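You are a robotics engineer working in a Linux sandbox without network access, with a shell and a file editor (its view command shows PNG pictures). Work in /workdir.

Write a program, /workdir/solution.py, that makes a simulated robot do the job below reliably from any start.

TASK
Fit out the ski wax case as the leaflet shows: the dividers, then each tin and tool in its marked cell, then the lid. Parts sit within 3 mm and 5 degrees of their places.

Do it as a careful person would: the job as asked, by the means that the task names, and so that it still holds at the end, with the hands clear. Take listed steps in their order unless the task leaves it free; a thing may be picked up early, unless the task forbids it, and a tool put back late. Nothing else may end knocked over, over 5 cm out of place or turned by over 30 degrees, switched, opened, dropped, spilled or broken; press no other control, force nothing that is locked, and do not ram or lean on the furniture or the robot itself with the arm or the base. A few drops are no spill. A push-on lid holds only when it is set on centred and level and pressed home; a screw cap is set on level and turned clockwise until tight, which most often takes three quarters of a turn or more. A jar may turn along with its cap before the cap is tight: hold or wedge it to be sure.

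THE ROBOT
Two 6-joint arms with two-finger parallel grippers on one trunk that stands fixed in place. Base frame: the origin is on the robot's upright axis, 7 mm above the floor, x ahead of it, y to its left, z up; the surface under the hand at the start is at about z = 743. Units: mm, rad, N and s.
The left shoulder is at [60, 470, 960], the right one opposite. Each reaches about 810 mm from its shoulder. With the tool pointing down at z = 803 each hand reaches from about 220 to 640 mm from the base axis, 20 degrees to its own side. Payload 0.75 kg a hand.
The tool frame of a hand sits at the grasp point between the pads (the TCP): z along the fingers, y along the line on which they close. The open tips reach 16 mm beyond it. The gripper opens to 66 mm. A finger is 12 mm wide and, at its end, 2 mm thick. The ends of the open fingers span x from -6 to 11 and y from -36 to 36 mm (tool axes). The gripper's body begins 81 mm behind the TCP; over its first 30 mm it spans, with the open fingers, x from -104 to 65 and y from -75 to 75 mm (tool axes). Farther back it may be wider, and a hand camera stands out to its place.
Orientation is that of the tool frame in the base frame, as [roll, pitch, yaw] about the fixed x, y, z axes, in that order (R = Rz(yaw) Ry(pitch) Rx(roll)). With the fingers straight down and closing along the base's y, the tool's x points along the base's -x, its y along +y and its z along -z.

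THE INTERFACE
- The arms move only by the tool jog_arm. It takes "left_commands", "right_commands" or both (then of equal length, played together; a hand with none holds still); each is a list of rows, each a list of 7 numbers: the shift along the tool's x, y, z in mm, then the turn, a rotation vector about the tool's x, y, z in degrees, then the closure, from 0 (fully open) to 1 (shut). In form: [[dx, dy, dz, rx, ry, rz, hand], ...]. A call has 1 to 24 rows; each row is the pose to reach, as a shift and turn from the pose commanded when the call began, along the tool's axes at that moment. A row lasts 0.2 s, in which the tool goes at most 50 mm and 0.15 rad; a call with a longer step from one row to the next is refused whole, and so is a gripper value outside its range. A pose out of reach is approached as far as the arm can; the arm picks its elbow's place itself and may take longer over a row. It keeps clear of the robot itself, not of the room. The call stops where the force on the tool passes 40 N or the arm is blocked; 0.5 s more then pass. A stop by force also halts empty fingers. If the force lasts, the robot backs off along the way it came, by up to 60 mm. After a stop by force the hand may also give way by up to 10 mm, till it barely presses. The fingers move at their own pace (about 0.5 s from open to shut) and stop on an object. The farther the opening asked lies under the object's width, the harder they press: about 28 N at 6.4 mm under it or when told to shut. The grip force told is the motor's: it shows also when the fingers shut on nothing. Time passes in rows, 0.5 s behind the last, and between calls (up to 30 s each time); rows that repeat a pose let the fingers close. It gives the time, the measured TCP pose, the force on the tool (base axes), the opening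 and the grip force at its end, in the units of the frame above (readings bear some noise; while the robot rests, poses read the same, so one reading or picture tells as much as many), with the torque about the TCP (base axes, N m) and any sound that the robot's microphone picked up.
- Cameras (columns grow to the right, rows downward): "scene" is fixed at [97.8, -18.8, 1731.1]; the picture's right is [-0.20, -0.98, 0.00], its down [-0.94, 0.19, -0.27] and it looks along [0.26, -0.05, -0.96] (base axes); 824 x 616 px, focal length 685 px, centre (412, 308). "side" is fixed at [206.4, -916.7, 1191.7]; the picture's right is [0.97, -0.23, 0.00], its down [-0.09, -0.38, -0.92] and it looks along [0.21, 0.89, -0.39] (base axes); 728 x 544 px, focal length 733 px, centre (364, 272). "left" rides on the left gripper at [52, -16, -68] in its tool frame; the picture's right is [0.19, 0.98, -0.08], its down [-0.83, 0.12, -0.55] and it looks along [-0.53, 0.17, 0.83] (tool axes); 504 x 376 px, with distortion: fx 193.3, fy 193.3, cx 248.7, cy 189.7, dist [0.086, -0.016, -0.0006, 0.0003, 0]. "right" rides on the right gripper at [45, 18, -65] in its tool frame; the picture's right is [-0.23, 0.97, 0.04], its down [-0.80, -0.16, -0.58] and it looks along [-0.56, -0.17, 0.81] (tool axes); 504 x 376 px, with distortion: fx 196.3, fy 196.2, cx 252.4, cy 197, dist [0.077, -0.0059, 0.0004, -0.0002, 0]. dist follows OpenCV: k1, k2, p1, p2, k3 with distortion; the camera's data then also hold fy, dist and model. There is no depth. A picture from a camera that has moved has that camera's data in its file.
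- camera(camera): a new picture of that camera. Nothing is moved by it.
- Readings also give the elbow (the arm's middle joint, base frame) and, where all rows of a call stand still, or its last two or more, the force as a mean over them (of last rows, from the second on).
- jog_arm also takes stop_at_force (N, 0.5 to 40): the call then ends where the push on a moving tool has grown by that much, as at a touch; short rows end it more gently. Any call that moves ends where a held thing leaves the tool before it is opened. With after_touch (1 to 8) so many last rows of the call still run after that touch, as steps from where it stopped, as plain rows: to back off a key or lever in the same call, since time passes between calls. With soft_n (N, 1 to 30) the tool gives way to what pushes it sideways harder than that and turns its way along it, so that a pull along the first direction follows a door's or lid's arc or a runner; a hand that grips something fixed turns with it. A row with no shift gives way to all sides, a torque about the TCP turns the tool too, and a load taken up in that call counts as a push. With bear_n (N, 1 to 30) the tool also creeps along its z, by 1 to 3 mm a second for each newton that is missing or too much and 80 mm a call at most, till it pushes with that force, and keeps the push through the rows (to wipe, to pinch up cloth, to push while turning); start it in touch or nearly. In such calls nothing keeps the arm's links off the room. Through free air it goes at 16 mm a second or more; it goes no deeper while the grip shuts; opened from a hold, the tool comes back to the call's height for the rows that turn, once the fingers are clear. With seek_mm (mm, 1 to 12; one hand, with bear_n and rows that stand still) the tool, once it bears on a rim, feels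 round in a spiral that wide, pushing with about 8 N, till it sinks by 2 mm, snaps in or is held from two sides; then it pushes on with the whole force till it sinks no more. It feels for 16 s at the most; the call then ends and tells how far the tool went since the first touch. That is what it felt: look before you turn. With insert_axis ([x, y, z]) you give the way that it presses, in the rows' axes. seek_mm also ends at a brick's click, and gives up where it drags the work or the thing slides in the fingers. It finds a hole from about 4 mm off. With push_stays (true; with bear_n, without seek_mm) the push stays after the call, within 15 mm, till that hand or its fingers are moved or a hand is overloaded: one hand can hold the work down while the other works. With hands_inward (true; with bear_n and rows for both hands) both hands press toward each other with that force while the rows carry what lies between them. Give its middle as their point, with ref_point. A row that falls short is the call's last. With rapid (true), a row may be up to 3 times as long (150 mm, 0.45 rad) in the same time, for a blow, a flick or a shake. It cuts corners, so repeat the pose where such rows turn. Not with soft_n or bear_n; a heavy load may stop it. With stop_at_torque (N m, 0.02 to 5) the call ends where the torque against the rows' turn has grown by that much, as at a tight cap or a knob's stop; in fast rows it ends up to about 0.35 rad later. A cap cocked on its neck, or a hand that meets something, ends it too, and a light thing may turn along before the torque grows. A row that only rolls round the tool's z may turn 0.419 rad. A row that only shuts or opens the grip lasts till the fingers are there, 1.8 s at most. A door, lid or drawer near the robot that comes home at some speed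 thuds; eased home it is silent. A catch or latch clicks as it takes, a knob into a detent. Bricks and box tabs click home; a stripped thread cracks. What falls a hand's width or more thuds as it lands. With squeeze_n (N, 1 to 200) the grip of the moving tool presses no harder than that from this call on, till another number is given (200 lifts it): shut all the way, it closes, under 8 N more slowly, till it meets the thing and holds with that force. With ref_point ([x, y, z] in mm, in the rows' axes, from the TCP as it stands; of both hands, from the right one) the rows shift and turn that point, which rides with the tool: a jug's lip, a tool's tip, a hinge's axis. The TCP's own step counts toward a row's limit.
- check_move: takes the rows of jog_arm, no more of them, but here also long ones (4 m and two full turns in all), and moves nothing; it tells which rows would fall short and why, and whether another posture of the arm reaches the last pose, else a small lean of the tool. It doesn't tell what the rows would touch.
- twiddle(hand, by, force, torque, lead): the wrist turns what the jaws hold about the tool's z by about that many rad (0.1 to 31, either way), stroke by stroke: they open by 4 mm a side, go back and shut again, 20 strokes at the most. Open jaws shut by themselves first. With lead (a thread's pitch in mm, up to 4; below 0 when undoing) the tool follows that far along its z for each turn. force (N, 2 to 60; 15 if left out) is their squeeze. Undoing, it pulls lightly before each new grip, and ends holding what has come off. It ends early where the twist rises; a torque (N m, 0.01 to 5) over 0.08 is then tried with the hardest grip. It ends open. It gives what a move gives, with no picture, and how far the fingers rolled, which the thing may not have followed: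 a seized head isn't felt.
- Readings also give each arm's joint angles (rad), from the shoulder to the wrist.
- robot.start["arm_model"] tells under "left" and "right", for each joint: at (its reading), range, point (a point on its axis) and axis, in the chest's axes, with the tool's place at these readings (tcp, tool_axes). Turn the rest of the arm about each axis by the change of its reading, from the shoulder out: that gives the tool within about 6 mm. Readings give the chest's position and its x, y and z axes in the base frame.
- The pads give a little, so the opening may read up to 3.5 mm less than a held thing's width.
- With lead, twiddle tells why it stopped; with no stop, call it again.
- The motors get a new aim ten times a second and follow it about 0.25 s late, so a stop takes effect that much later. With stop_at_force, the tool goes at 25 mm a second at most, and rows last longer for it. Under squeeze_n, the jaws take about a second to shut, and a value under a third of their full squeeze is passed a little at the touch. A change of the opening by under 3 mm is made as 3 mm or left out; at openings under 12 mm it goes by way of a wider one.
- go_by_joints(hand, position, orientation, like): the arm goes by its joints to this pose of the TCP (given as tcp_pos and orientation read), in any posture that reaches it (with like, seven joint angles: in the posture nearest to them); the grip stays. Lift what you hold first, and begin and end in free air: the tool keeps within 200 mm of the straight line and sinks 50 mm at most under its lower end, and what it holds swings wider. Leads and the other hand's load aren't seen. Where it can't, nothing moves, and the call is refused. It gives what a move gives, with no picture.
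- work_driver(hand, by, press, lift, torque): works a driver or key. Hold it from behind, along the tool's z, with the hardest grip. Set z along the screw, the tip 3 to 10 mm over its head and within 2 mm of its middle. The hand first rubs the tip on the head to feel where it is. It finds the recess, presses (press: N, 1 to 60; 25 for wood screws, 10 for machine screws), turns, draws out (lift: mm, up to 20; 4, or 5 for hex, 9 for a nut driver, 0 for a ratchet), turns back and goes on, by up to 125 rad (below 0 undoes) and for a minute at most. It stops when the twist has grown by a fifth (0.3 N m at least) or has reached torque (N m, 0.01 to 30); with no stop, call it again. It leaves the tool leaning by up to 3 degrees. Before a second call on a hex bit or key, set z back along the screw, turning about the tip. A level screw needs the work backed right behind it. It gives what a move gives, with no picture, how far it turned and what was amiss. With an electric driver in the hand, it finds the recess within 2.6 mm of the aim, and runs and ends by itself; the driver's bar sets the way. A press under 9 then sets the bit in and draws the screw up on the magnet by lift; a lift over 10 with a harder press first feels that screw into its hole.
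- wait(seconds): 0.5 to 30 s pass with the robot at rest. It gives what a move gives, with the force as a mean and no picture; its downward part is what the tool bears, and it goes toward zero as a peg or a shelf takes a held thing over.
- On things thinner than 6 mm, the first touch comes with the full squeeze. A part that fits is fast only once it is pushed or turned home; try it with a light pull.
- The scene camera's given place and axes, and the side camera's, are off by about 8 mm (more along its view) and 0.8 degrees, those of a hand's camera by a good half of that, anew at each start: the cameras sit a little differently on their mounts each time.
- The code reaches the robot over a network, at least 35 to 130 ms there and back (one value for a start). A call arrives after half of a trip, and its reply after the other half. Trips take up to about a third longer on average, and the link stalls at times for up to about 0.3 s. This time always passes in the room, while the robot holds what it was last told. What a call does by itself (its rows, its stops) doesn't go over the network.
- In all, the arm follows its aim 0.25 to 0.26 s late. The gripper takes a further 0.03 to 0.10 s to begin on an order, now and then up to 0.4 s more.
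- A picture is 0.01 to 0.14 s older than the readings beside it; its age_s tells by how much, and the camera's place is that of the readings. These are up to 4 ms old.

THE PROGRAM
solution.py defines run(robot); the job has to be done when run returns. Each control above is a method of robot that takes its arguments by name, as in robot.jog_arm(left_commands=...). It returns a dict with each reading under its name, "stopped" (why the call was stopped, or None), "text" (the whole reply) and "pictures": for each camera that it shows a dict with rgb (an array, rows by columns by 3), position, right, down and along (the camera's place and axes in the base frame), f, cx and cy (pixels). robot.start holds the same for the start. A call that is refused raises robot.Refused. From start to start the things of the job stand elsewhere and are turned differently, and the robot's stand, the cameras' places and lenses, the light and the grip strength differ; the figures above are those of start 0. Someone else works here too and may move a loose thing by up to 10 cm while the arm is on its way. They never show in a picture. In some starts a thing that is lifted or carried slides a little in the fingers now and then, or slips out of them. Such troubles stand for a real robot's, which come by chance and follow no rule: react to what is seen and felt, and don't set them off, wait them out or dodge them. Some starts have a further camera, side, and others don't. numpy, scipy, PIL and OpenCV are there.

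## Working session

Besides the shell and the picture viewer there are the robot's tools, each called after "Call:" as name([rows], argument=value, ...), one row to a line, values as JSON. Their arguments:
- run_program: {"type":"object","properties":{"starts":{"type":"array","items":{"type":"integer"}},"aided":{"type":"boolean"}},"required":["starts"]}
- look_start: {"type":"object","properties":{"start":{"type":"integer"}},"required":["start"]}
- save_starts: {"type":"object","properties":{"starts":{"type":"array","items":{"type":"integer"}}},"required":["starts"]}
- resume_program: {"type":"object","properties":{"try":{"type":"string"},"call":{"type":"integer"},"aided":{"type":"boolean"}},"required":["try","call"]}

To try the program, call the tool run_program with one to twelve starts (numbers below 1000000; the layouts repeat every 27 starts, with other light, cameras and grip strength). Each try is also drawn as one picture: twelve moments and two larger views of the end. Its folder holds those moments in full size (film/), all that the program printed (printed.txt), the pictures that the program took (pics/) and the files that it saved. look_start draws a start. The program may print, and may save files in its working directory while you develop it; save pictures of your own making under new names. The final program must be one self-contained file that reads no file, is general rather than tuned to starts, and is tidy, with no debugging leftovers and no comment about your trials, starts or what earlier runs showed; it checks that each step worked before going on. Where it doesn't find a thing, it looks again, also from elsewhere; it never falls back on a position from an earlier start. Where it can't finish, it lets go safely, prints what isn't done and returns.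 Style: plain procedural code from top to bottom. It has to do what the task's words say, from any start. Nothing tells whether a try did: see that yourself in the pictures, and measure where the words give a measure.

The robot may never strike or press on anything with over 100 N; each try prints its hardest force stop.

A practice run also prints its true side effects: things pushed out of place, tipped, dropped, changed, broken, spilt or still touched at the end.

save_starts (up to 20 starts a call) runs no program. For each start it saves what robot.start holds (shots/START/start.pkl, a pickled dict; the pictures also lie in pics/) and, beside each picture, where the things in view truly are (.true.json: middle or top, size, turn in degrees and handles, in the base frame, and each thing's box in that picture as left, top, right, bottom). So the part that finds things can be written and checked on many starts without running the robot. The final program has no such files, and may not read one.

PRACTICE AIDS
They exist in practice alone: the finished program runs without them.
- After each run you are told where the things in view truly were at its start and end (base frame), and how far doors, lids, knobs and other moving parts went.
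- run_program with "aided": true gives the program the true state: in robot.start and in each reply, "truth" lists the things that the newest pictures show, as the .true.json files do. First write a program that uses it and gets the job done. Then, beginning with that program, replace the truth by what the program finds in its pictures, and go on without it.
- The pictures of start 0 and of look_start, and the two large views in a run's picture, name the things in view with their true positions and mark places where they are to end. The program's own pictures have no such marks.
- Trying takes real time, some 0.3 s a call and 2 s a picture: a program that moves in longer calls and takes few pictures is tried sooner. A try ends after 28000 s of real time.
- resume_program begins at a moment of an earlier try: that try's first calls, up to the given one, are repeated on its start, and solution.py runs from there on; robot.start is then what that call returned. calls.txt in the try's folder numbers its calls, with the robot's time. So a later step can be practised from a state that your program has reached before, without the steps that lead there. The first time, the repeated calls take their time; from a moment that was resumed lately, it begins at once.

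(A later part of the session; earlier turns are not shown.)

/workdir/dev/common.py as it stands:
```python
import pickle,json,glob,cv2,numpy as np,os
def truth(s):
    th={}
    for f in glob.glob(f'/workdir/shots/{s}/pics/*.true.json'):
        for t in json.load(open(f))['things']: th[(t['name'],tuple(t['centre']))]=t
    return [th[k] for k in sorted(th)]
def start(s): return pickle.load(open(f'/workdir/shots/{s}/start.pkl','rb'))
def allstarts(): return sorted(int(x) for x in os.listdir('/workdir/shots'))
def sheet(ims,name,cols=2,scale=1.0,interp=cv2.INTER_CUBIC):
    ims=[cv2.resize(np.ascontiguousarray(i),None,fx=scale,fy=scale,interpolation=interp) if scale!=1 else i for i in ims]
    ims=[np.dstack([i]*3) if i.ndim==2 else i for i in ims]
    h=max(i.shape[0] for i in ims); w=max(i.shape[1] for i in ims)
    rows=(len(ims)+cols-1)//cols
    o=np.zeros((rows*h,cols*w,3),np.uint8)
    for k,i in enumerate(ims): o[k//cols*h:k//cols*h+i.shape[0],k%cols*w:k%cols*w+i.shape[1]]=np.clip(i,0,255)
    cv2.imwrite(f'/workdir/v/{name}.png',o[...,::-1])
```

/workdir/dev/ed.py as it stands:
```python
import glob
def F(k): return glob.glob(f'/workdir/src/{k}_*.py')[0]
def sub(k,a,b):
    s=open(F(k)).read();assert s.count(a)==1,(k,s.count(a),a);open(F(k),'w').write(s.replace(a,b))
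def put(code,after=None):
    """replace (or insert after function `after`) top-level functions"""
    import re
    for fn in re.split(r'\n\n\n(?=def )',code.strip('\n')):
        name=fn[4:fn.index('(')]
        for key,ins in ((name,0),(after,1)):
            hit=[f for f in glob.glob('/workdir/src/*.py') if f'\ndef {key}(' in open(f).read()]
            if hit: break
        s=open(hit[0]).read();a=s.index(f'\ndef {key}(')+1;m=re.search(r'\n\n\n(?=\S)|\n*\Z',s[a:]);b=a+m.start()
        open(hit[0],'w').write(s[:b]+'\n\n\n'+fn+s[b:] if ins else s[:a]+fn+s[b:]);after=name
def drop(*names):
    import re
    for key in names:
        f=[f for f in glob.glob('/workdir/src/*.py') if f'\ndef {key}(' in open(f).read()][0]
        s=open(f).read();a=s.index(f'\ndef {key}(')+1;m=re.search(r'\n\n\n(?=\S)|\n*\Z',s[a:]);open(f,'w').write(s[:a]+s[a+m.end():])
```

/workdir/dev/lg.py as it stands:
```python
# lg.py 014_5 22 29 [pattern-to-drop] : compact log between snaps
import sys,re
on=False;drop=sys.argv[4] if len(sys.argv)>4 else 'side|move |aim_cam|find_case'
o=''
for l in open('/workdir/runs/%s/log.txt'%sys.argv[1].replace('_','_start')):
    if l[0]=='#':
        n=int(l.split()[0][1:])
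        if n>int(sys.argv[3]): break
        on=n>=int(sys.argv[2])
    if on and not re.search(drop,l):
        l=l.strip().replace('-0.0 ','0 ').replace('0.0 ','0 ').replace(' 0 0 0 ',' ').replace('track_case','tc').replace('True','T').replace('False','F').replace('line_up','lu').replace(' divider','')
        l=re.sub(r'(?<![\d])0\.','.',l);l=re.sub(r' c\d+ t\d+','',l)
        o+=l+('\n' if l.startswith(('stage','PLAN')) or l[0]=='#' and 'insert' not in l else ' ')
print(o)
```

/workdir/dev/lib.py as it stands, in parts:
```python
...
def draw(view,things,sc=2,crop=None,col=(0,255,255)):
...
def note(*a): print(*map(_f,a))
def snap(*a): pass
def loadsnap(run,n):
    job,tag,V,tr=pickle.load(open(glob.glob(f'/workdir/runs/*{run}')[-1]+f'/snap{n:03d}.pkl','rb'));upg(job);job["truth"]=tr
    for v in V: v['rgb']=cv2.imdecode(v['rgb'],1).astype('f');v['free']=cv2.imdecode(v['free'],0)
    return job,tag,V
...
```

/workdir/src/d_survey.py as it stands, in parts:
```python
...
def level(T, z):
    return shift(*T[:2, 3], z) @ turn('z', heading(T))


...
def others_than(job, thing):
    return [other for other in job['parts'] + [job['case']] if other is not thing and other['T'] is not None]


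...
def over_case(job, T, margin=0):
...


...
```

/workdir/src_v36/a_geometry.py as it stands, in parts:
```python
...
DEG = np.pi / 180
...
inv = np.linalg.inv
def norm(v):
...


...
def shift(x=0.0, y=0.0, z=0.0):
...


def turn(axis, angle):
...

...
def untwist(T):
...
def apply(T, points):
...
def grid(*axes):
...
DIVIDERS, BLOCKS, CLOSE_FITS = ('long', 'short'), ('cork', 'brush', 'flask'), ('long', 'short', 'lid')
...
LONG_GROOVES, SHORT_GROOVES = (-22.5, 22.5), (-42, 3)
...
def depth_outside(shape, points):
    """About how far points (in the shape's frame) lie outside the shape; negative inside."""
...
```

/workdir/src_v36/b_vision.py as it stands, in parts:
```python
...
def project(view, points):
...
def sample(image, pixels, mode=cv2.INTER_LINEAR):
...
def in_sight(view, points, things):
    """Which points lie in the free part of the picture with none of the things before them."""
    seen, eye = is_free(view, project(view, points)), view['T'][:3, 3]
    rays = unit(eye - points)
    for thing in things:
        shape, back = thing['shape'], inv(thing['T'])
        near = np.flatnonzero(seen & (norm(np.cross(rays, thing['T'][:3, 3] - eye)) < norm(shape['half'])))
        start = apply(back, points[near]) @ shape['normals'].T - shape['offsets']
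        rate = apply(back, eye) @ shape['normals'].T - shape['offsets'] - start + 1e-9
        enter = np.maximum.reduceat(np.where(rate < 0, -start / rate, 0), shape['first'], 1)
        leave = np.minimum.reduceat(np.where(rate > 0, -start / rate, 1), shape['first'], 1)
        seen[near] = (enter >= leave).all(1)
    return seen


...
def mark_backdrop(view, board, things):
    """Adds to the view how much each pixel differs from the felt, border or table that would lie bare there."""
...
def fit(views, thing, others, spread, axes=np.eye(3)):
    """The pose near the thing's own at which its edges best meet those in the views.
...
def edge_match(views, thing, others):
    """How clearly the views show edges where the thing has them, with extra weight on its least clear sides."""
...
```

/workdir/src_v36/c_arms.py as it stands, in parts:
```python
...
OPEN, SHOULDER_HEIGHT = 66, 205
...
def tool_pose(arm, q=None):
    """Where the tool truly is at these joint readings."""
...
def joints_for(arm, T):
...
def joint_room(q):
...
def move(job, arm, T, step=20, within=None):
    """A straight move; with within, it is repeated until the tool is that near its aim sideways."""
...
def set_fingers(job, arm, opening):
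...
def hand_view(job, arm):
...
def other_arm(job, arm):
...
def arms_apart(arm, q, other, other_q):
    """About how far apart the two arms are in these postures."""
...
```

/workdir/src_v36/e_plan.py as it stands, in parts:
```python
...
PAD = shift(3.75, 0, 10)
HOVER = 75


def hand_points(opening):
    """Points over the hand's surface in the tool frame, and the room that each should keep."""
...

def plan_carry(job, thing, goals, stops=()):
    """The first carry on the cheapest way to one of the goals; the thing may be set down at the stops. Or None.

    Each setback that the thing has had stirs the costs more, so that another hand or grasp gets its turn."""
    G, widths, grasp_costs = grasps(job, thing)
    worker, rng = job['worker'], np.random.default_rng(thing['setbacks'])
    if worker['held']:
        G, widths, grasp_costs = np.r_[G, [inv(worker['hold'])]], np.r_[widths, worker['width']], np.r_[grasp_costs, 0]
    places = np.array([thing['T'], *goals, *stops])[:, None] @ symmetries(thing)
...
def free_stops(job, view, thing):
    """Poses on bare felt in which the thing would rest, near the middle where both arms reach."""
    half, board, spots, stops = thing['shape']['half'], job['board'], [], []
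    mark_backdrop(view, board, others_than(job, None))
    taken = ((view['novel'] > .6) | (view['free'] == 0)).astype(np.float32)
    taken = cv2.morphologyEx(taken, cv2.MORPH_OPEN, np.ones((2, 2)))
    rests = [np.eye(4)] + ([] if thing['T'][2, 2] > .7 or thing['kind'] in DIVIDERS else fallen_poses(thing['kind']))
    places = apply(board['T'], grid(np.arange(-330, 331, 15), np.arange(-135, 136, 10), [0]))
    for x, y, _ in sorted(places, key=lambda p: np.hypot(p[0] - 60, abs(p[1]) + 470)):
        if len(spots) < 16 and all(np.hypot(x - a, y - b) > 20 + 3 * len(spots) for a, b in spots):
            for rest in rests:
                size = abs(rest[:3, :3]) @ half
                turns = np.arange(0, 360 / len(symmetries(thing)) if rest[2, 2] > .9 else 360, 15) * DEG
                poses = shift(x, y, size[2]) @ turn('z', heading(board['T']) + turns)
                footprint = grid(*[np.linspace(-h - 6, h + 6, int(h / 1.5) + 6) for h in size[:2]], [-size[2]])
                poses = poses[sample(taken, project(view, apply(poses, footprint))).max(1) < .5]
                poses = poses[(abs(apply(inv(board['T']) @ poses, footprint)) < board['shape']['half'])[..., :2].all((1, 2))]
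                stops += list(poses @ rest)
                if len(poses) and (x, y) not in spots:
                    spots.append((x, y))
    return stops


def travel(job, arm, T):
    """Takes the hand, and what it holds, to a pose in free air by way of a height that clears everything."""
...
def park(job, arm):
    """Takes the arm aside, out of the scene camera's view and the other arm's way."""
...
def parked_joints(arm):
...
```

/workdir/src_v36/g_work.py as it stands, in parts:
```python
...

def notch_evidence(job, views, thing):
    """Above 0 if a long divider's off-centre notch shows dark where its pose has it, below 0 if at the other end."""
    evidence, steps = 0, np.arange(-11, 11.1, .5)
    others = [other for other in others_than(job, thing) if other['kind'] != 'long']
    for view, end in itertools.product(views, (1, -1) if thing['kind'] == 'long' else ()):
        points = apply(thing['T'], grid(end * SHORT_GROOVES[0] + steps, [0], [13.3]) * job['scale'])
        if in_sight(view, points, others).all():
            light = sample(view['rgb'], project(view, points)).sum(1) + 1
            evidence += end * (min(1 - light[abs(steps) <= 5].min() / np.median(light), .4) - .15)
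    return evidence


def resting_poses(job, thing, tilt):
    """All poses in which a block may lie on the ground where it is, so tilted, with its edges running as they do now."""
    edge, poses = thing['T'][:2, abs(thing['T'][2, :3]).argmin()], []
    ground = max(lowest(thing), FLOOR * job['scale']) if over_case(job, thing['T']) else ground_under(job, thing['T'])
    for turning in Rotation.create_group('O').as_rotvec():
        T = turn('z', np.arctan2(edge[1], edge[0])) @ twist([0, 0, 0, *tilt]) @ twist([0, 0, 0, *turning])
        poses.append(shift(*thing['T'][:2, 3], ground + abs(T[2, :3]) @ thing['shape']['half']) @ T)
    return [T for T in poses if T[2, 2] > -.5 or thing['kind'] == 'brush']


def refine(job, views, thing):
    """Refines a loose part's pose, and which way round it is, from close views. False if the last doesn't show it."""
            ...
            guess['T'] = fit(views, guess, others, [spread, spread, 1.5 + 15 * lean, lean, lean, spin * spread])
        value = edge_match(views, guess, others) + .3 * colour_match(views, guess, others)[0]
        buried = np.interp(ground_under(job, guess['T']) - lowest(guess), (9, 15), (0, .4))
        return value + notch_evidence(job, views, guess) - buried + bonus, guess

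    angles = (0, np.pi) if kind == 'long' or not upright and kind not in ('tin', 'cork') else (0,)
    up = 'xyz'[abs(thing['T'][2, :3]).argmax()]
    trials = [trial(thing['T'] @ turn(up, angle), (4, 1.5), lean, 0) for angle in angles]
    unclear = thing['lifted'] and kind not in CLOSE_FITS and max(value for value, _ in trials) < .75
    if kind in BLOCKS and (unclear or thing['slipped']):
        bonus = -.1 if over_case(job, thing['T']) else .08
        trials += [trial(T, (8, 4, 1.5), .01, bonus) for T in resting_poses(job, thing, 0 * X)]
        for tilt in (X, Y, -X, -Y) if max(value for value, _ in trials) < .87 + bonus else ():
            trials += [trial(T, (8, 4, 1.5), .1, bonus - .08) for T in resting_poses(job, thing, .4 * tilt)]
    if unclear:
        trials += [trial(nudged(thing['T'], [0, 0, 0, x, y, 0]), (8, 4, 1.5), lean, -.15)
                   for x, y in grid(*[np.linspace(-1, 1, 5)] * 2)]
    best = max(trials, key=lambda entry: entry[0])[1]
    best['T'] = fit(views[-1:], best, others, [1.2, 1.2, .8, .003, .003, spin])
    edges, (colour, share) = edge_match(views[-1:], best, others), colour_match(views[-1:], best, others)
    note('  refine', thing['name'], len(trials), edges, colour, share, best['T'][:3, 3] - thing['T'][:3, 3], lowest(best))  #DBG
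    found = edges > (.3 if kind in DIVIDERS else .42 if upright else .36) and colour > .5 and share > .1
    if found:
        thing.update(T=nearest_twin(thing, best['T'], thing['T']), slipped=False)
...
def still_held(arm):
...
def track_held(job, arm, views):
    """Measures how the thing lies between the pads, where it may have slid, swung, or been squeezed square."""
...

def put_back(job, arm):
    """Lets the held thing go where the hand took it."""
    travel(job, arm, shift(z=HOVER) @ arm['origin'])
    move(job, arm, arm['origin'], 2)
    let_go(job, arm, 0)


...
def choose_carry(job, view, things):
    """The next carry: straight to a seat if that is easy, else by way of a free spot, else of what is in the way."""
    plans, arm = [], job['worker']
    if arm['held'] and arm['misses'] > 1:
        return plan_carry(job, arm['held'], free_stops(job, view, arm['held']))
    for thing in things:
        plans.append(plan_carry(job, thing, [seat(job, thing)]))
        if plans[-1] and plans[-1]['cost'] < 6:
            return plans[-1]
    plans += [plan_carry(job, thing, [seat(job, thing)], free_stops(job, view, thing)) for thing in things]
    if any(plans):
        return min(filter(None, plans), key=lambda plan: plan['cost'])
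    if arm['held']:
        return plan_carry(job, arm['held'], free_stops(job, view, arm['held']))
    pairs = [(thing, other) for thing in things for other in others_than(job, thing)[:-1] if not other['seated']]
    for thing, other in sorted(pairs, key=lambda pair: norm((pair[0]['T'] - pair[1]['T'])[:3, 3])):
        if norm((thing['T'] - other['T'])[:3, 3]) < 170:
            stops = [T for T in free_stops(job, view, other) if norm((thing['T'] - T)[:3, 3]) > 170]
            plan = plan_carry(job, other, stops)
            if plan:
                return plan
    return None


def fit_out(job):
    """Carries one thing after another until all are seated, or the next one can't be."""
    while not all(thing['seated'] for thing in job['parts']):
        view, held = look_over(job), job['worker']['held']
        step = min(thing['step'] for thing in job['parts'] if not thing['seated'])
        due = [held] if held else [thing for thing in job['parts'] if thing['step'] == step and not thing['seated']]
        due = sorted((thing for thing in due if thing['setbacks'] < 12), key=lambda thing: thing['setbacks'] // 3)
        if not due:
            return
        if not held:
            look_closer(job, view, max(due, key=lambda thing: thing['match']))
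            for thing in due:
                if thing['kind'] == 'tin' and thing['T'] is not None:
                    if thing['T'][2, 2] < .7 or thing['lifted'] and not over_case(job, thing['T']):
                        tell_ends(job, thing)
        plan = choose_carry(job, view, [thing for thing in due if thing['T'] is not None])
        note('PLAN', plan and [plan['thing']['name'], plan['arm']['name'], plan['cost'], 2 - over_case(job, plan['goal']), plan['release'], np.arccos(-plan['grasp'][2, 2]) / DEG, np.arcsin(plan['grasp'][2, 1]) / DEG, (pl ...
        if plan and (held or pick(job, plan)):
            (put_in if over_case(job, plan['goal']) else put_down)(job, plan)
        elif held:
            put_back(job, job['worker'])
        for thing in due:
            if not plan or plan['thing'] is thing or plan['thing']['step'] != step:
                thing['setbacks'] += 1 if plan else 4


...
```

```bash
cd /workdir/dev; python sm.py 030; python score.py 030; python lg.py 030_106 18 52 'move|side|aim_cam|line_up|track_case' | cut -c1-260
```

```text
74: cal20/0.22 lon lon~~~ sho~ sho whi gre blu red yel* yel pur* pur cor bru fla lid | 1151s 19min
100: cal17/0.63 lon lon lon sho sho whi gre blu?#57 blu pur red yel cor bru fla lid | 1050s 17min
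101: cal20/0.75 lon lon sho sho{0,-0,-6°}{-0,-0,-5°}~~ whi gre!UNSEATED#55 gre blu red yel* yel pur* pur cor bru fla lid{-1,4,0°} | 1111s 19min
102: cal20/0.68 lon lon lon sho~~~ sho whi gre blu* blu pur yel?#84 yel red* red cor<STOPPED><LOST> cor bru fla lid | 1245s 21min
104: cal20/0.85 lon lon{0,-0,-4°}~~~ lon~ sho~~~ sho whi gre blu pur red yel cor bru<STOPPED><LOST> NOPLAN NOPLAN NOPLAN | 1121s 20min
105: cal20/0.64 lon lon~~ lon sho~~ sho{-2,4,-2°}~~~ whi gre<STOPPED><LOST> gre blu pur{-1,4,0°} red yel cor bru fla lid~ | 1238s 22min
106: cal20/0.88 lon lon*<stuck>{-0,3,-8°} lon lon* lon sho* sho sho*(9) sho<stuck> NOPLAN NOPLAN NOPLAN | 961s 18min
108: cal19/0.89 lon<stuck>{-0,1,-8°} lon<stuck> sho~{0,-0,-4°}~~{0,-0,-6°}{0,-0,-5°}<GIVEUP> sho~ sho* sho whi gre blu pur yel red* red cor bru fla lid~~~ | 1300s 23min
109: cal20/0.84 lon lon lon sho sho*<stuck>{-0,-1,5°} sho~~ whi gre blu pur yel red* red cor bru fla lid | 1119s 19min
112: cal18/0.63 lon lon lon sho sho whi gre blu pur red yel cor bru fla lid | 997s 17min
114: cal20/0.71 lon lon lon sho sho whi gre blu pur red yel* yel cor bru fla lid~~ | 1175s 20min
116: cal20/0.77 lon lon~~~ sho sho<stuck>{-0,-3,5°}~{1,1,-4°}~~{0,2,-4°}<GIVEUP> sho~~{-0,3,-4°}~<GIVEUP> sho* sho whi gre<STOPPED><LOST> gre blu red yel* yel pur*(13) pur cor bru fla lid{-2,6,2°}~~~ | 1479s 27min
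74 case moves: 2 | | lon0.6 lon0.7 sho0.3 sho1.0 whi0.9 gre1.1 blu0.9 red0.7 yel0.6 pur0.8 cor1.7 bru0.9 fla0.9 lid1.0
100 case moves: 0 | blue w#057:71/0° | lon0.2 lon0.2 sho0.2 sho0.2 whi0.5 gre2.4 blu1.0 pur1.1 red2.0 yel0.3 cor1.0 bru1.0 fla1.5 lid1.0
101 case moves: 1 | | lon1.2 lon0.7 sho0.9 sho0.3 whi0.2 gre2.8 blu1.3 red1.5 yel1.2 pur0.5 cor0.9 bru0.6 fla1.2 lid1.4
102 case moves: 2 | yellow#084:77/0° yellow#085:5/0° | lon0.7 lon0.8 sho0.8 sho0.7 whi0.4 gre0.6 blu0.6 pur1.1 yel0.9 red2.1 cor0.5 bru1.7 fla1.2 lid1.0
104 case moves: 2 | | lon0.7 lon0.6 sho0.9 sho0.5 whi1.4 gre1.4 blu1.3 pur0.6 red1.2 yel0.1 cor0.4 TILT black ski brush 102
105 case moves: 2 | | lon0.3 lon0.3 sho0.5 sho0.5 whi0.7 gre0.7 blu1.5 pur1.2 red0.9 yel0.5 cor0.8 bru1.2 fla0.7 lid0.0
106 case moves: 0 | | lon1.1 lon0.3 sho1.0 TILT orange cleaner flask 21
108 case moves: 2 | | lon0.3 lon0.3 sho0.4 sho0.0 whi1.6 gre0.9 blu0.5 pur1.6 yel0.8 red0.3 cor0.6 bru0.7 fla0.4 lid0.0
109 case moves: 4 | red wa#032:31/0° | lon0.2 lon0.2 sho0.2 sho0.3 whi1.3 gre1.3 blu0.9 pur1.0 yel0.5 red2.0 cor0.6 bru0.5 fla0.4 lid1.0
112 case moves: 0 | | lon0.2 lon0.8 sho0.3 sho0.5 whi0.7 gre1.1 blu0.8 pur1.0 red0.3 yel1.5 cor2.6 bru0.6 fla1.3 lid1.4
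114 case moves: 2 | | lon0.6 lon0.8 sho0.1 sho0.4 whi1.8 gre1.6 blu1.0 pur1.1 red1.3 yel0.4 cor1.2 bru1.2 fla0.3 lid1.0
116 case moves: 3 | red wa#034:3/0° | lon0.7 lon0.8 sho0.8 sho0.2 whi1.5 gre1.1 blu0.3 red0.8 yel0.4 pur0.5 cor0.9 bru1.1 fla1.5 lid1.0
#18 pick long T
refine long 2 .98 1.00 .45 [-.1 -.1 .0] -.54 #19 last look T
gripped 3.80 4.62 [.8 0 -1.7 0 0 .0] held (.81 .80 .75) [0 -.2 -.1] 3.80 #20 down long
held (.81 .79 .75) [0 0 -.1 .1 .1 -.0] 3.80 #21 down long
refine long 2 .91 1.00 .84 [.7 2.0 2.7] 1.53 find_case .80 [0 .1 -.0] #22 survey (.69 .56 .54 .61 .71 .72 .82 .78 .82 .72 .67 .62 .74)
PLAN (long right 1.36 1 14.62 .00 .00 [-12.0 0 3.5])
refine long 2 .99 1.00 .82 [.6 -1.3 -3.4] -.82 #23 pick long T
refine long 2 .78 1.00 .69 [-.2 0 .5] .03 #24 last look T
gripped 3.80 4.62 [.9 .8 .8 0 0 -.0] held (.75 .74 .69) [.1 .1 -.5 -.1 -.3 -.0] 3.80 #25 insert long stage 75 0 54.30 [.9 .3 54.1 -.1 -.1 -.0] [-3.7 -2.9 -.6]
held (.69 .67 .63) [-.1 0 .8 -.1 .4 -.1] 3.80 #26 insert long stage 35.05 0 31.71 [1.8 -1.2 30.9 -.2 -.6 .1] [-1.6 -1.9 2.3]
held (.79 .78 .73) [-.1 -.1 -.3 -.1 -.5 .1] 3.80 #27 insert long stage 17.05 0 17.20 [.6 .4 16.3 -.2 .6 -.0] [.4 1.6 1.7]
held (.77 .76 .71) [0 -.1 .1 0 0 -.0] 3.80 #28 insert long stage 8.20 0 4.17 [.7 -.1 3.9 -.1 -.2 -.0] [-4.2 -6.1 .8]
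held (.77 .76 .70) [.1 .1 -.3 0 -.5 .0] 3.80 #29 insert long stage -3 0 .23 [.1 .2 -.3 .2 .4 -.0] [1.3 -.3 11.0]
centre [.2 0 -.3] #30 placed long T (.82 .80) [-.4 0 -.3 -.2 .4 .2] .25 1.00
find_case .81 [.1 -.3 -.0] #31 survey (.56 .53 .61 .71 .76 .84 .76 .82 .71 .65 .54 .78)
PLAN (short left 4.26 2 18.62 .00 .00 [-7.4 0 3.5])
refine short 1 .80 1.00 .92 [-1.0 .5 .2] -.88 refine short 1 .78 1.00 .98 [-2.8 .8 -.7] -.81 #32 pick short T
refine short 1 .83 1.00 .54 [-.1 -.4 .1] -.76 #33 last look T
gripped 3.50 4.62 [0 -.8 1.8 0 0 .0] held (.89 .88 .83) [.1 -.1 .3 -.1 -.3 -.1] 3.50 #34 down short
held (.88 .86 .82) [0 0 .2 -.1 -.1 -.0] 3.50 #35 down short
refine short 1 .44 1.00 .96 [-10 -2.1 3.0] -6.32 find_case .81 [.1 -.3 -.0] #36 survey (.63 .46 .61 .70 .74 .83 .77 .83 .73 .67 .58 .78)
PLAN (short right 2.44 1 14.62 .00 .00 [0 0 3.5])
refine short 1 .40 .97 .92 [.8 1.0 3.2] -4.38 #37 pick short T
refine short 1 .45 .97 .92 [.3 -4.7 4.8] .10 #38 last look T
gripped .00 4.62 [-2.2 -2.4 -4.3 0 0 -.0] find_case .81 [.1 -.3 -.0] #39 survey (.62 .39 .62 .71 .75 .84 .76 .85 .72 .67 .54 .79)
PLAN (short left 9.08 2 18.62 16.00 .00 [-7.4 0 3.5])
refine short 1 .80 1.00 .85 [-2.5 1.6 2.2] -.55 refine blue tin 1 .88 1.00 .63 [-2.6 .4 -1.1] -1.55 #40 pick short T
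refine short 1 .83 1.00 .61 [.2 -1.2 -3.1] -.88 #41 last look T
gripped 3.80 4.62 [-1.2 -.6 -.7 0 0 .0] held (.82 .77 .73) [-.1 -.2 .3 -.1 -.3 -.0] 3.80 #42 down short
held (.73 .72 .58) [-.1 0 .1 0 -.1 .0] 3.80 #43 down short
refine short 1 1.00 1.00 .85 [-2.2 1.0 1.7] .14 find_case .80 [.1 -.3 -.0] #44 survey (.84 .48 .53 .78 .88 .87 .78 .84 .72 .68 .53 .79)
PLAN (short right 4.66 1 14.62 32.00 .00 [7.4 0 3.5])
refine short 1 1.00 1.00 .81 [-2.2 -.6 1.1] .46 #45 pick short T
refine short 1 .93 1.00 .84 [-.6 -1.0 -2.1] -3.34 #46 last look T
gripped 3.80 4.62 [-.2 -.2 -.4 0 0 -.0] stuck 9.43 [-.9 -.2 -3.0] held (.46 .42 .69) [-2.6 .1 1.7 .1 1.6 .0] 3.80 #47 insert short stage 75 0 58.64 [2.9 .2 56.7 .1 1.7 .0] [5.3 5.0 -1.5]
held (.67 .67 .59) [-.2 0 -.2 .1 0 .0] 3.80 #48 insert short stage 35.05 0 33.91 [-2.3 -.2 33.2 -.2 .6 .0] [.7 -.1 2.2]
held (.66 .65 .64) [-.4 -.1 .1 0 .2 -.0] 3.80 #49 insert short stage 17.05 0 16.90 [0 -.4 16.3 .2 .5 -.1] [.1 .6 1.7]
held (.68 .66 .68) [-.3 0 .1 0 .2 -.1] 3.80 #50 insert short stage 7.90 0 8.40 [0 -.4 8.0 -.1 .4 .1] [1.0 .6 2.3]
held (.81 .76 .75) [.6 0 -.3 0 0 .0] 3.80 #51 insert short stage -3 0 -.36 [-.2 0 -.4 -.1 0 -.1] [-3.4 -2.7 7.8]
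centre [-.1 0 -.4] #52 placed short T (.79 .81) [-.5 -1.1 -.4 -1.1 -.1 -.1] .46 1.00
find_case .80 [.5 0 .0] 
```

```bash
cd /workdir/dev && python lg.py 030_106 34 36 'xxx' | cut -c1-600; grep -n "LOST" -B6 -A12 ../runs/030_start104/log.txt | cut -c1-200; cat > t80.py <<'E'
import lib
from lib import *
lib.note=lambda *a:None
ims=[]
for n in (35,37):
    job,tag,V=loadsnap('030_start106',n);ims.append(draw(V[-1],job['parts'][2:4],1.2));print(n,[t for t in job['truth'] if 'short' in t['name']])
job,tag,V=loadsnap('030_start106',36);ims.append(draw(V[0],job['parts'][2:4],3,(job['case']['T'][:3,3]+[0,100,0],605,451)));print([t for t in job['truth'] if 'short' in t['name']])
import re
s=open('/workdir/runs/030_start104/log.txt').read();s=s[s.index('LOST'):];n=int(re.search(r'#(\d+)',s)[1]);print(n)
job,tag,V=loadsnap('030_start104',n);b=job['parts'][11];print([t for t in job['truth'] if 'brush' in t['name']])
ims.append(draw(V[0],[b] if b['T'] is not None else [],3,(job['case']['T'][:3,3]+[150,0,0],605,451)))
for k in (1,2):
    job,tag,V=loadsnap('030_start104',n+k);b=job['parts'][11];ims.append(draw(V[0],[b] if b['T'] is not None else [],1.2 if V[0]['dist'] is not None else .7))
sheet(ims,'a',3)
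E
python t80.py
```

```text
#34 down short
held (.88 .86 .82) [0 0 .2 -.1 -.1 -.0] 3.50 #35 down short
move None [.1 .4 1.6] [.2 0 -.2] move None [1.0 -.3 1.9] [-.1 -.2 -.0] refine short 1 .44 1.00 .96 [-10 -2.1 3.0] -6.32 find_case .81 [.1 -.3 -.0] #36 survey (.63 .46 .61 .70 .74 .83 .77 .83 .73 .67 .58 .78)
PLAN (short right 2.44 1 14.62 .00 .00 [0 0 3.5])
refine short 1 .40 .97 .92 [.8 1.0 3.2] -4.38 
540-#106 c557 t902 last look True
541-   move 1.50 [-0.5 1.1 -2.6] [0.6 0.4 0.1]
542-  gripped 32.80 33.64 [-1.1 -0.1 -2.5 -0.0 -0.0 0.0]
543-   move None [-1.1 -0.2 -2.4] [0.2 0.4 -0.3]
544-STOPPED jog_arm stopped in row 5 (left hand): the held thing left the tool; the commanded pose is now the measured one
545-TEXT stopped in row 5 (left hand): the held thing left the tool; the commanded pose is now the measured one
546:LOST brush [533.0 35.5 108.4]
547-find_case 0.72 [-0.2 0.1 0.0 0.0 0.0 0.0]
548-#107 c565 t915 survey (0.50 0.70 0.73)
549-PLAN None
550-find_case 0.72 [-0.2 0.1 0.0 0.0 0.0 0.0]
551-#108 c566 t915 survey (0.62 0.69 0.73)
552-  aim_camera left [0.0 -0.0 190.0] 2.33
553-#109 c568 t931 closer brush 0.52
554-  aim_camera left [0.0 0.0 190.0] 2.11
555-#110 c571 t943 closer brush 0.46
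556-  aim_camera left [0.0 0.0 190.0] 2.10
557-#111 c573 t951 closer brush 0.47
558-  aim_camera left [0.0 0.0 190.0] 2.31
35 [{'name': 'short divider', 'centre': [369.0, 19.0, 847.0], 'size': [126.0, 5.0, 24.0], 'yaw': 96.0, 'tilt': 1, 'foot_top_z': [835.0, 860.0]}, {'name': 'short divider', 'centre': [504.0, 132.0, 773.0], 'size': [126.0, 5.0, 24.0], 'yaw': 96.0, 'tilt': 0, 'foot_top_z': [761.0, 785.0]}]
37 [{'name': 'short divider', 'centre': [373.0, 20.0, 763.0], 'size': [126.0, 5.0, 24.0], 'yaw': 104.0, 'tilt': 90, 'foot_top_z': [761.0, 765.0]}, {'name': 'short divider', 'centre': [504.0, 132.0, 773.0], 'size': [126.0, 5.0, 24.0], 'yaw': 96.0, 'tilt': 0, 'foot_top_z': [761.0, 785.0]}]
[{'name': 'short divider', 'centre': [373.0, 20.0, 763.0], 'size': [126.0, 5.0, 24.0], 'yaw': 104.0, 'tilt': 90, 'foot_top_z': [761.0, 765.0]}, {'name': 'short divider', 'centre': [504.0, 132.0, 773.0], 'size': [126.0, 5.0, 24.0], 'yaw': 96.0, 'tilt': 0, 'foot_top_z': [761.0, 785.0]}]
107
[{'name': 'black ski brush', 'centre': [571.0, 84.0, 777.0], 'size': [70.0, 34.0, 47.0], 'yaw': -81.0, 'tilt': 102, 'foot_top_z': [755.0, 799.0]}]
```

View /workdir/v/a.png

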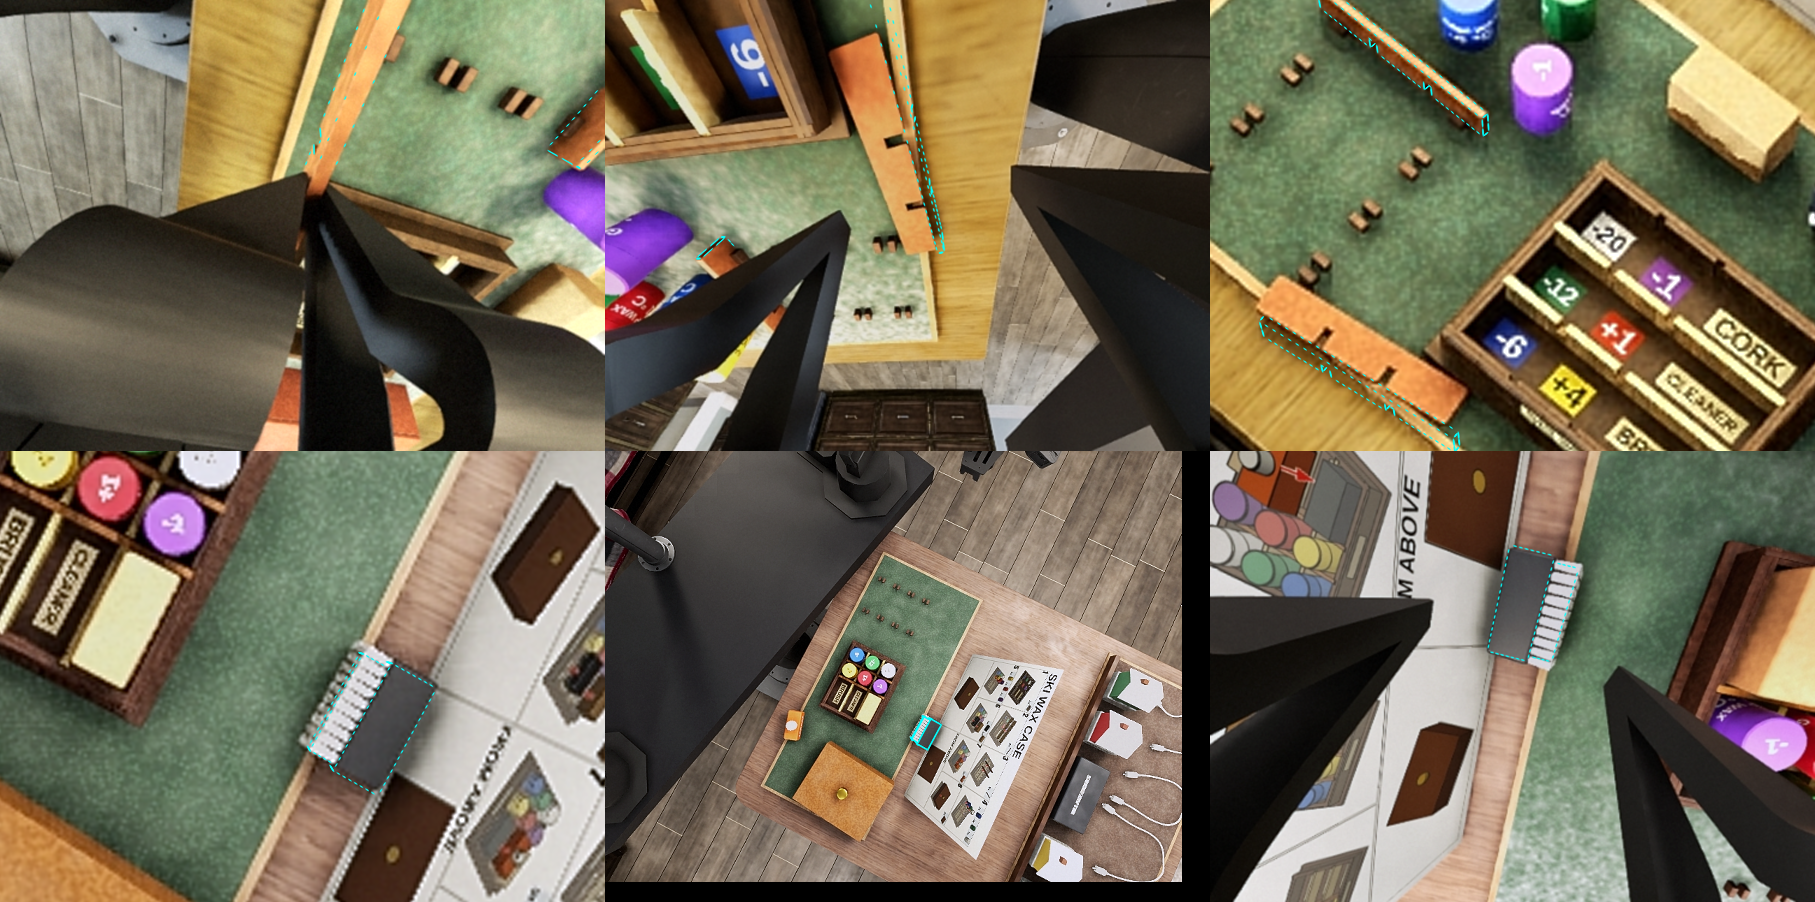

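```bash
cd /workdir/dev && python - <<'E'
from ed import *
put('''
def grasp_family(job, thing, frame, width, places, depths, turns, leans):
    """Tool poses that come from the frame's z and close along its y, with the widths between the pads and costs."""
    x, depth, k, lean = grid(places, depths, range(len(turns)), leans).T
    bearing, roll = np.array(turns)[k.astype(int)].T
    poses = (frame @ shift(x * job['scale'], 0, abs(frame[:3, 2]) @ thing['shape']['half'] - depth)
             @ turn('z', bearing * DEG) @ turn('x', roll * DEG) @ turn('y', np.pi + lean * DEG) @ inv(PAD))
    skew, widths = (abs(bearing) + abs(roll)) * (turns is ASKEW), np.full(len(poses), np.inf)
    for extra in range(0, 20, 3):
        points, margins = hand_points(width * job['scale'] + extra + 2)
        tried = (widths == np.inf) & (skew >= extra)
        tried[tried] = (depth_outside(thing['shape'], apply(poses[tried], points[::2])) > margins[::2]).all(1)
        widths[tried] = width * job['scale'] + extra
    costs = (x / 40) ** 2 + np.minimum(abs(depth - depths[0]) / 8, 1) + skew / 3
    return poses[widths < OPEN - 6], widths[widths < OPEN - 6], costs[widths < OPEN - 6]


def grasps(job, thing):
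    """Tool poses in the thing's frame, with their widths and costs.

    The hand may lean about the line of closing, and stand askew to a block's faces.
    A fallen block or divider may also be taken by its top and bottom."""
    kind, around = thing['kind'], grid(range(0, 180, 15), [0])
    from_above = {'long': (5, [-13, 19, -26, 32, -58, 58], [8.5], [(0, 0), (180, 0)]),
                  'short': (5, [0, -8, 8, -36, 36, -50, 50], [8.5], SQUARE),
                  'tin': (36, [0], [15, 9, 38], SQUARE),
                  'flask': (25, [0], [7.5], around),
                  'lid': (26, [0], [11, 9], around)}.get(kind, (36, [0, -15, 15, -27, 27], [14, 8], ASKEW))
    families = [grasp_family(job, thing, np.eye(4), *from_above, range(-152, 153, 8))]
    if thing['T'][2, 2] < .7 and kind in BLOCKS + DIVIDERS:
        height = 2 * thing['shape']['half'][2] / job['scale']
        sideways = (([0, -22, 22], [16, 7], ASKEW, range(-120, 121, 12)) if kind in BLOCKS else
                    ([-56, 56, -33, 33], [-2.7, -3.6], SQUARE, range(-24, 25, 8)))
        families += [grasp_family(job, thing, turn('x', side * np.pi / 2), height, *sideways) for side in (-1, 1)]
    return [np.concatenate(part) for part in zip(*families)]
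''', after='seat')
sub('e',"HOVER = 75\n","""HOVER = 75
# Bearings and rolls, in degrees, by which the hand may differ from standing square to a thing's faces.
SQUARE, ASKEW = [(0, 0)], np.r_[grid([0, -12, 12, -22, 22], [0]), grid([0], [-12, 12, -24, 24])]
""")
put('''
def plan_handover(job, giver):
    """A pose in the air for the held thing, and a grasp and width by which the other hand takes its top. Or None."""
    taker, (G, widths, costs) = other_arm(job, giver), grasps(job, dict(giver['held'], T=np.eye(4)))
    bearing, slant, roll = grid(range(0, 360, 20), range(30, 66, 7), range(0, 360, 15)).T * DEG
    meetings = shift(300, 0, 220) @ turn('z', bearing) @ turn('y', np.pi - slant) @ turn('z', roll) @ giver['hold']
    giving = apply(inv(giver['hold']), hand_points(giver['width'] + 14)[0])
    for k in np.argsort(costs + 6 * G[:, 2, 2])[:80]:
        taking, margins = hand_points(widths[k] + 14)
        if (norm(apply(G[k], taking)[:, None] - giving) - 2 * np.add.outer(margins, margins)).min() < 10:
            continue
        tools = [meetings @ grasp @ shift(z=[[0], [-100]]) for grasp in (inv(giver['hold']), G[k])]
        mine, theirs = joints_for(giver, tools[0]), joints_for(taker, tools[1])
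        strain = sum(abs(q[0]) @ [0, 0, 0, .3, 0, .05] + (2 + 2 * T[0, :, 2, 2]) ** 2 for q, T in zip((mine, theirs), tools))
        able = np.minimum(joint_room(mine), joint_room(theirs)).min(0) > .1
        for m in sorted(np.flatnonzero(able), key=lambda m: strain[m])[:40]:
            ways = [(giver, q, taker, theirs[0, m]) for q in np.linspace(mine[1, m], parked_joints(giver), 8)]
            ways += [(taker, q, giver, mine[0, m]) for q in np.linspace(theirs[1, m], parked_joints(taker), 8)]
            if all(arms_apart(*way) > 0 for way in ways):
                return meetings[m], G[k], widths[k]
    return None
''', after='plan_carry')
put('''
def hand_over(job, plan):
    """Passes a thing that was picked up fallen to the other hand, which takes it by its top; else puts it back."""
    giver, taker, thing = plan['arm'], other_arm(job, plan['arm']), plan['thing']
    handover = plan_handover(job, giver)
    if handover:
        meeting, grasp, width = handover
        travel(job, giver, meeting @ inv(giver['hold']))
        travel(job, taker, meeting @ grasp @ shift(z=-100))
        for back, spread in ((55, 5), (25, 2.5)):
            move(job, taker, thing['T'] @ grasp @ shift(z=-back), 8, within=2)
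            view = hand_view(job, taker)
            for factor in (1, .4):
                thing['T'] = fit([view], thing, [], np.repeat([1, .012], 3) * spread * factor)
            snap(job, 'handover', [view], untwist(inv(meeting) @ thing['T']), edge_match([view], thing, []), giver['width'])  #DBG
            giver['hold'], taker['opening'] = inv(tool_pose(giver)) @ thing['T'], min(width + 14, OPEN)
        if still_held(giver) and move(job, taker, thing['T'] @ grasp, 4, within=1):
            set_fingers(job, taker, 0)
        note('  taken', taker['width'], giver['width'], untwist(inv(tool_pose(taker)) @ thing['T'] @ grasp), taker['force'], giver['force'])  #DBG
        if max(width - 4, 2.5) < taker['width'] < width + 3:
            origin = level(plan['start'], thing['shape']['half'][2]) @ grasp
            taker.update(held=thing, hold=inv(grasp), misses=0, origin=origin)
            giver['held'], job['worker'] = None, taker
        idle = other_arm(job, job['worker'])
        set_fingers(job, idle, idle['width'] + 14)
        move(job, idle, tool_pose(idle) @ shift(z=-100), 8)
        set_fingers(job, idle, OPEN)
        park(job, idle)
    if still_held(giver):
        put_back(job, giver)
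    elif still_held(taker):
        track_held(job, taker, [hand_view(job, taker)])
''', after='put_back')
put('''
def notch_evidence(job, views, thing):
    """Above 0 if a divider's outer notch shows dark where its pose has it, below 0 if it seems to be elsewhere."""
    evidence, steps, is_long = 0, np.arange(-11, 11.1, .5), thing['kind'] == 'long'
    flat = thing['kind'] in DIVIDERS and abs(thing['T'][2, 1]) > .7
    y, z = (2.8 * np.sign(thing['T'][2, 1]), 8 if is_long else -8) if flat else (0, 13.3)
    notch, ends = (SHORT_GROOVES[0], (1, -1)) if is_long else (LONG_GROOVES[0], (1, -1) if flat else ())
    others = [other for other in others_than(job, thing) if other['kind'] != thing['kind']]
    for view, end in itertools.product(views, ends):
        points = apply(thing['T'], grid(end * notch + steps, [y], [z]) * job['scale'])
        if in_sight(view, points, others).all():
            light = sample(view['rgb'], project(view, points)).sum(1) + 1
            evidence += (end if is_long else 1) * (min(1 - light[abs(steps) <= 5].min() / np.median(light), .4) - .15)
    return evidence * (.2 if flat else 1)
''')
sub('g',"""    return [T for T in poses if T[2, 2] > -.5 or thing['kind'] == 'brush']
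""","""    if thing['kind'] in DIVIDERS:
        return [T for T in poses if abs(T[2, 1]) > .7]
    return [T for T in poses if T[2, 2] > -.5 or thing['kind'] == 'brush']
""")
sub('g',"""    unclear = thing['lifted'] and kind not in CLOSE_FITS and max(value for value, _ in trials) < .75
    if kind in BLOCKS and (unclear or thing['slipped']):
""","""    unclear = thing['lifted'] and max(value for value, _ in trials) < (.85 if kind in DIVIDERS else .75)
    if kind in BLOCKS + DIVIDERS and (unclear or thing['slipped']) or kind == 'long' and not upright:
""")
sub('g',"""    if unclear:
        trials +=""","""    if unclear and kind not in CLOSE_FITS:
        trials +=""")
sub('g',"""    pairs = [(thing, other) for thing in things""","""    for thing in things:
        plan = thing['T'][2, 2] < .7 and plan_carry(job, thing, [thing['T']])
        if plan:
            return dict(plan, goal=None)
    pairs = [(thing, other) for thing in things""")
sub('g','''"""The next carry: straight to a seat if that is easy, else by way of a free spot, else of what is in the way."""''','''"""The next carry: straight to a seat if that is easy, else by way of a free spot.

    Failing that, a fallen thing goes to the other hand (no goal), or something that is in the way is set aside."""''')
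sub('g',"""            (put_in if over_case(job, plan['goal']) else put_down)(job, plan)
""","""            deliver = hand_over if plan['goal'] is None else put_in if over_case(job, plan['goal']) else put_down
            deliver(job, plan)
""")
sub('g',"2 - over_case(job, plan['goal']), plan","3 if plan['goal'] is None else 2 - over_case(job, plan['goal']), plan")
sub('e',"""                poses = poses[(abs(apply(inv(board['T']) @ poses, footprint)) < board['shape']['half'])[..., :2].all((1, 2))]
""","""                poses = poses[(abs(apply(inv(board['T']) @ poses, footprint))[..., :2] < extent).all((1, 2))]
""")
sub('e',"""    mark_backdrop(view, board, others_than(job, None))
    taken =""","""    extent = board['shape']['half'][:2] - 8 * (thing['kind'] in DIVIDERS)
    mark_backdrop(view, board, others_than(job, None))
    taken =""")
E
cat > t81.py <<'E'
import lib
from lib import *
ims=[]
for n in (37,38):
    j0,_,_=loadsnap('030_start106',36);job,tag,V=loadsnap('030_start106',n);th=job['parts'][2];th['T']=j0['parts'][2]['T']
    refine(job,V,th);print(th['T'][2,:3],notch_evidence(job,V,th));ims.append(draw(V[-1],[th],1.2))
T=th['T']
job,tag,V=loadsnap('030_start106',53);th=job['parts'][2];print(tag,th['match'],th['T'][2,:3],untwist(inv(T)@th['T']));ims.append(draw(V[0],[th],3,(T[:3,3],605,451)))
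t=time.time();p=choose_carry(job,V[0],[th]);print(time.time()-t,p and (p['arm']['name'],p['cost'],p['goal'],(p['grasp']@PAD)))
a=p['arm'];a.update(held=th,hold=inv(p['grasp']),width=23.);t=time.time();h=plan_handover(job,a);print(time.time()-t,h[0],h[1]@PAD,joints_for(a,h[0]@p['grasp']),joints_for(other_arm(job,a),h[0]@h[1]))
job,tag,V=loadsnap('030_start104',108);th=job['parts'][11]
t=time.time();p=choose_carry(job,V[0],[th]);print(time.time()-t,len(grasps(job,th)[0]),th['T'],p and (p['arm']['name'],p['cost'],p['goal'],(p['grasp']@PAD)))
sheet(ims,'a',3)
E
python t81.py
```

```text
  refine short divider 1 0.91 1.00 0.06 [0.3 1.0 0.3] -0.29
[0.001 0.001 1.   ] 0
  refine short divider 1 0.89 1.00 0.09 [-0.2 1.1 -1.1] -1.86
[0.001 0.001 1.   ] 0
survey 0.840073891774453 [-0.001 -0.001  1.   ] [178.39  -47.261   4.941  -0.002   0.002   1.566]
0.24747443199157715 ('right', np.float64(3.6313267484461456), array([[  0.996,  -0.087,   0.   , 474.339],
       [  0.087,   0.996,   0.   , -34.296],
       [  0.   ,   0.   ,   1.   ,  17.573],
       [  0.   ,   0.   ,   0.   ,   1.   ]]), array([[-0.99 ,  0.   ,  0.139,  0.   ],
       [ 0.   ,  1.   ,  0.   ,  0.   ],
       [-0.139,  0.   , -0.99 ,  3.524],
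       [ 0.   ,  0.   ,  0.   ,  1.   ]]))Traceback (most recent call last):
  File "/workdir/dev/t81.py", line 10, in <module>
    a=p['arm'];a.update(held=th,hold=inv(p['grasp']),width=23.);t=time.time();h=plan_handover(job,a);print(time.time()-t,h[0],h[1]@PAD,joints_for(a,h[0]@p['grasp']),joints_for(other_arm(job,a),h[0]@h[1]))
                                                                                                                         ~^^^
TypeError: 'NoneType' object is not subscriptable
```

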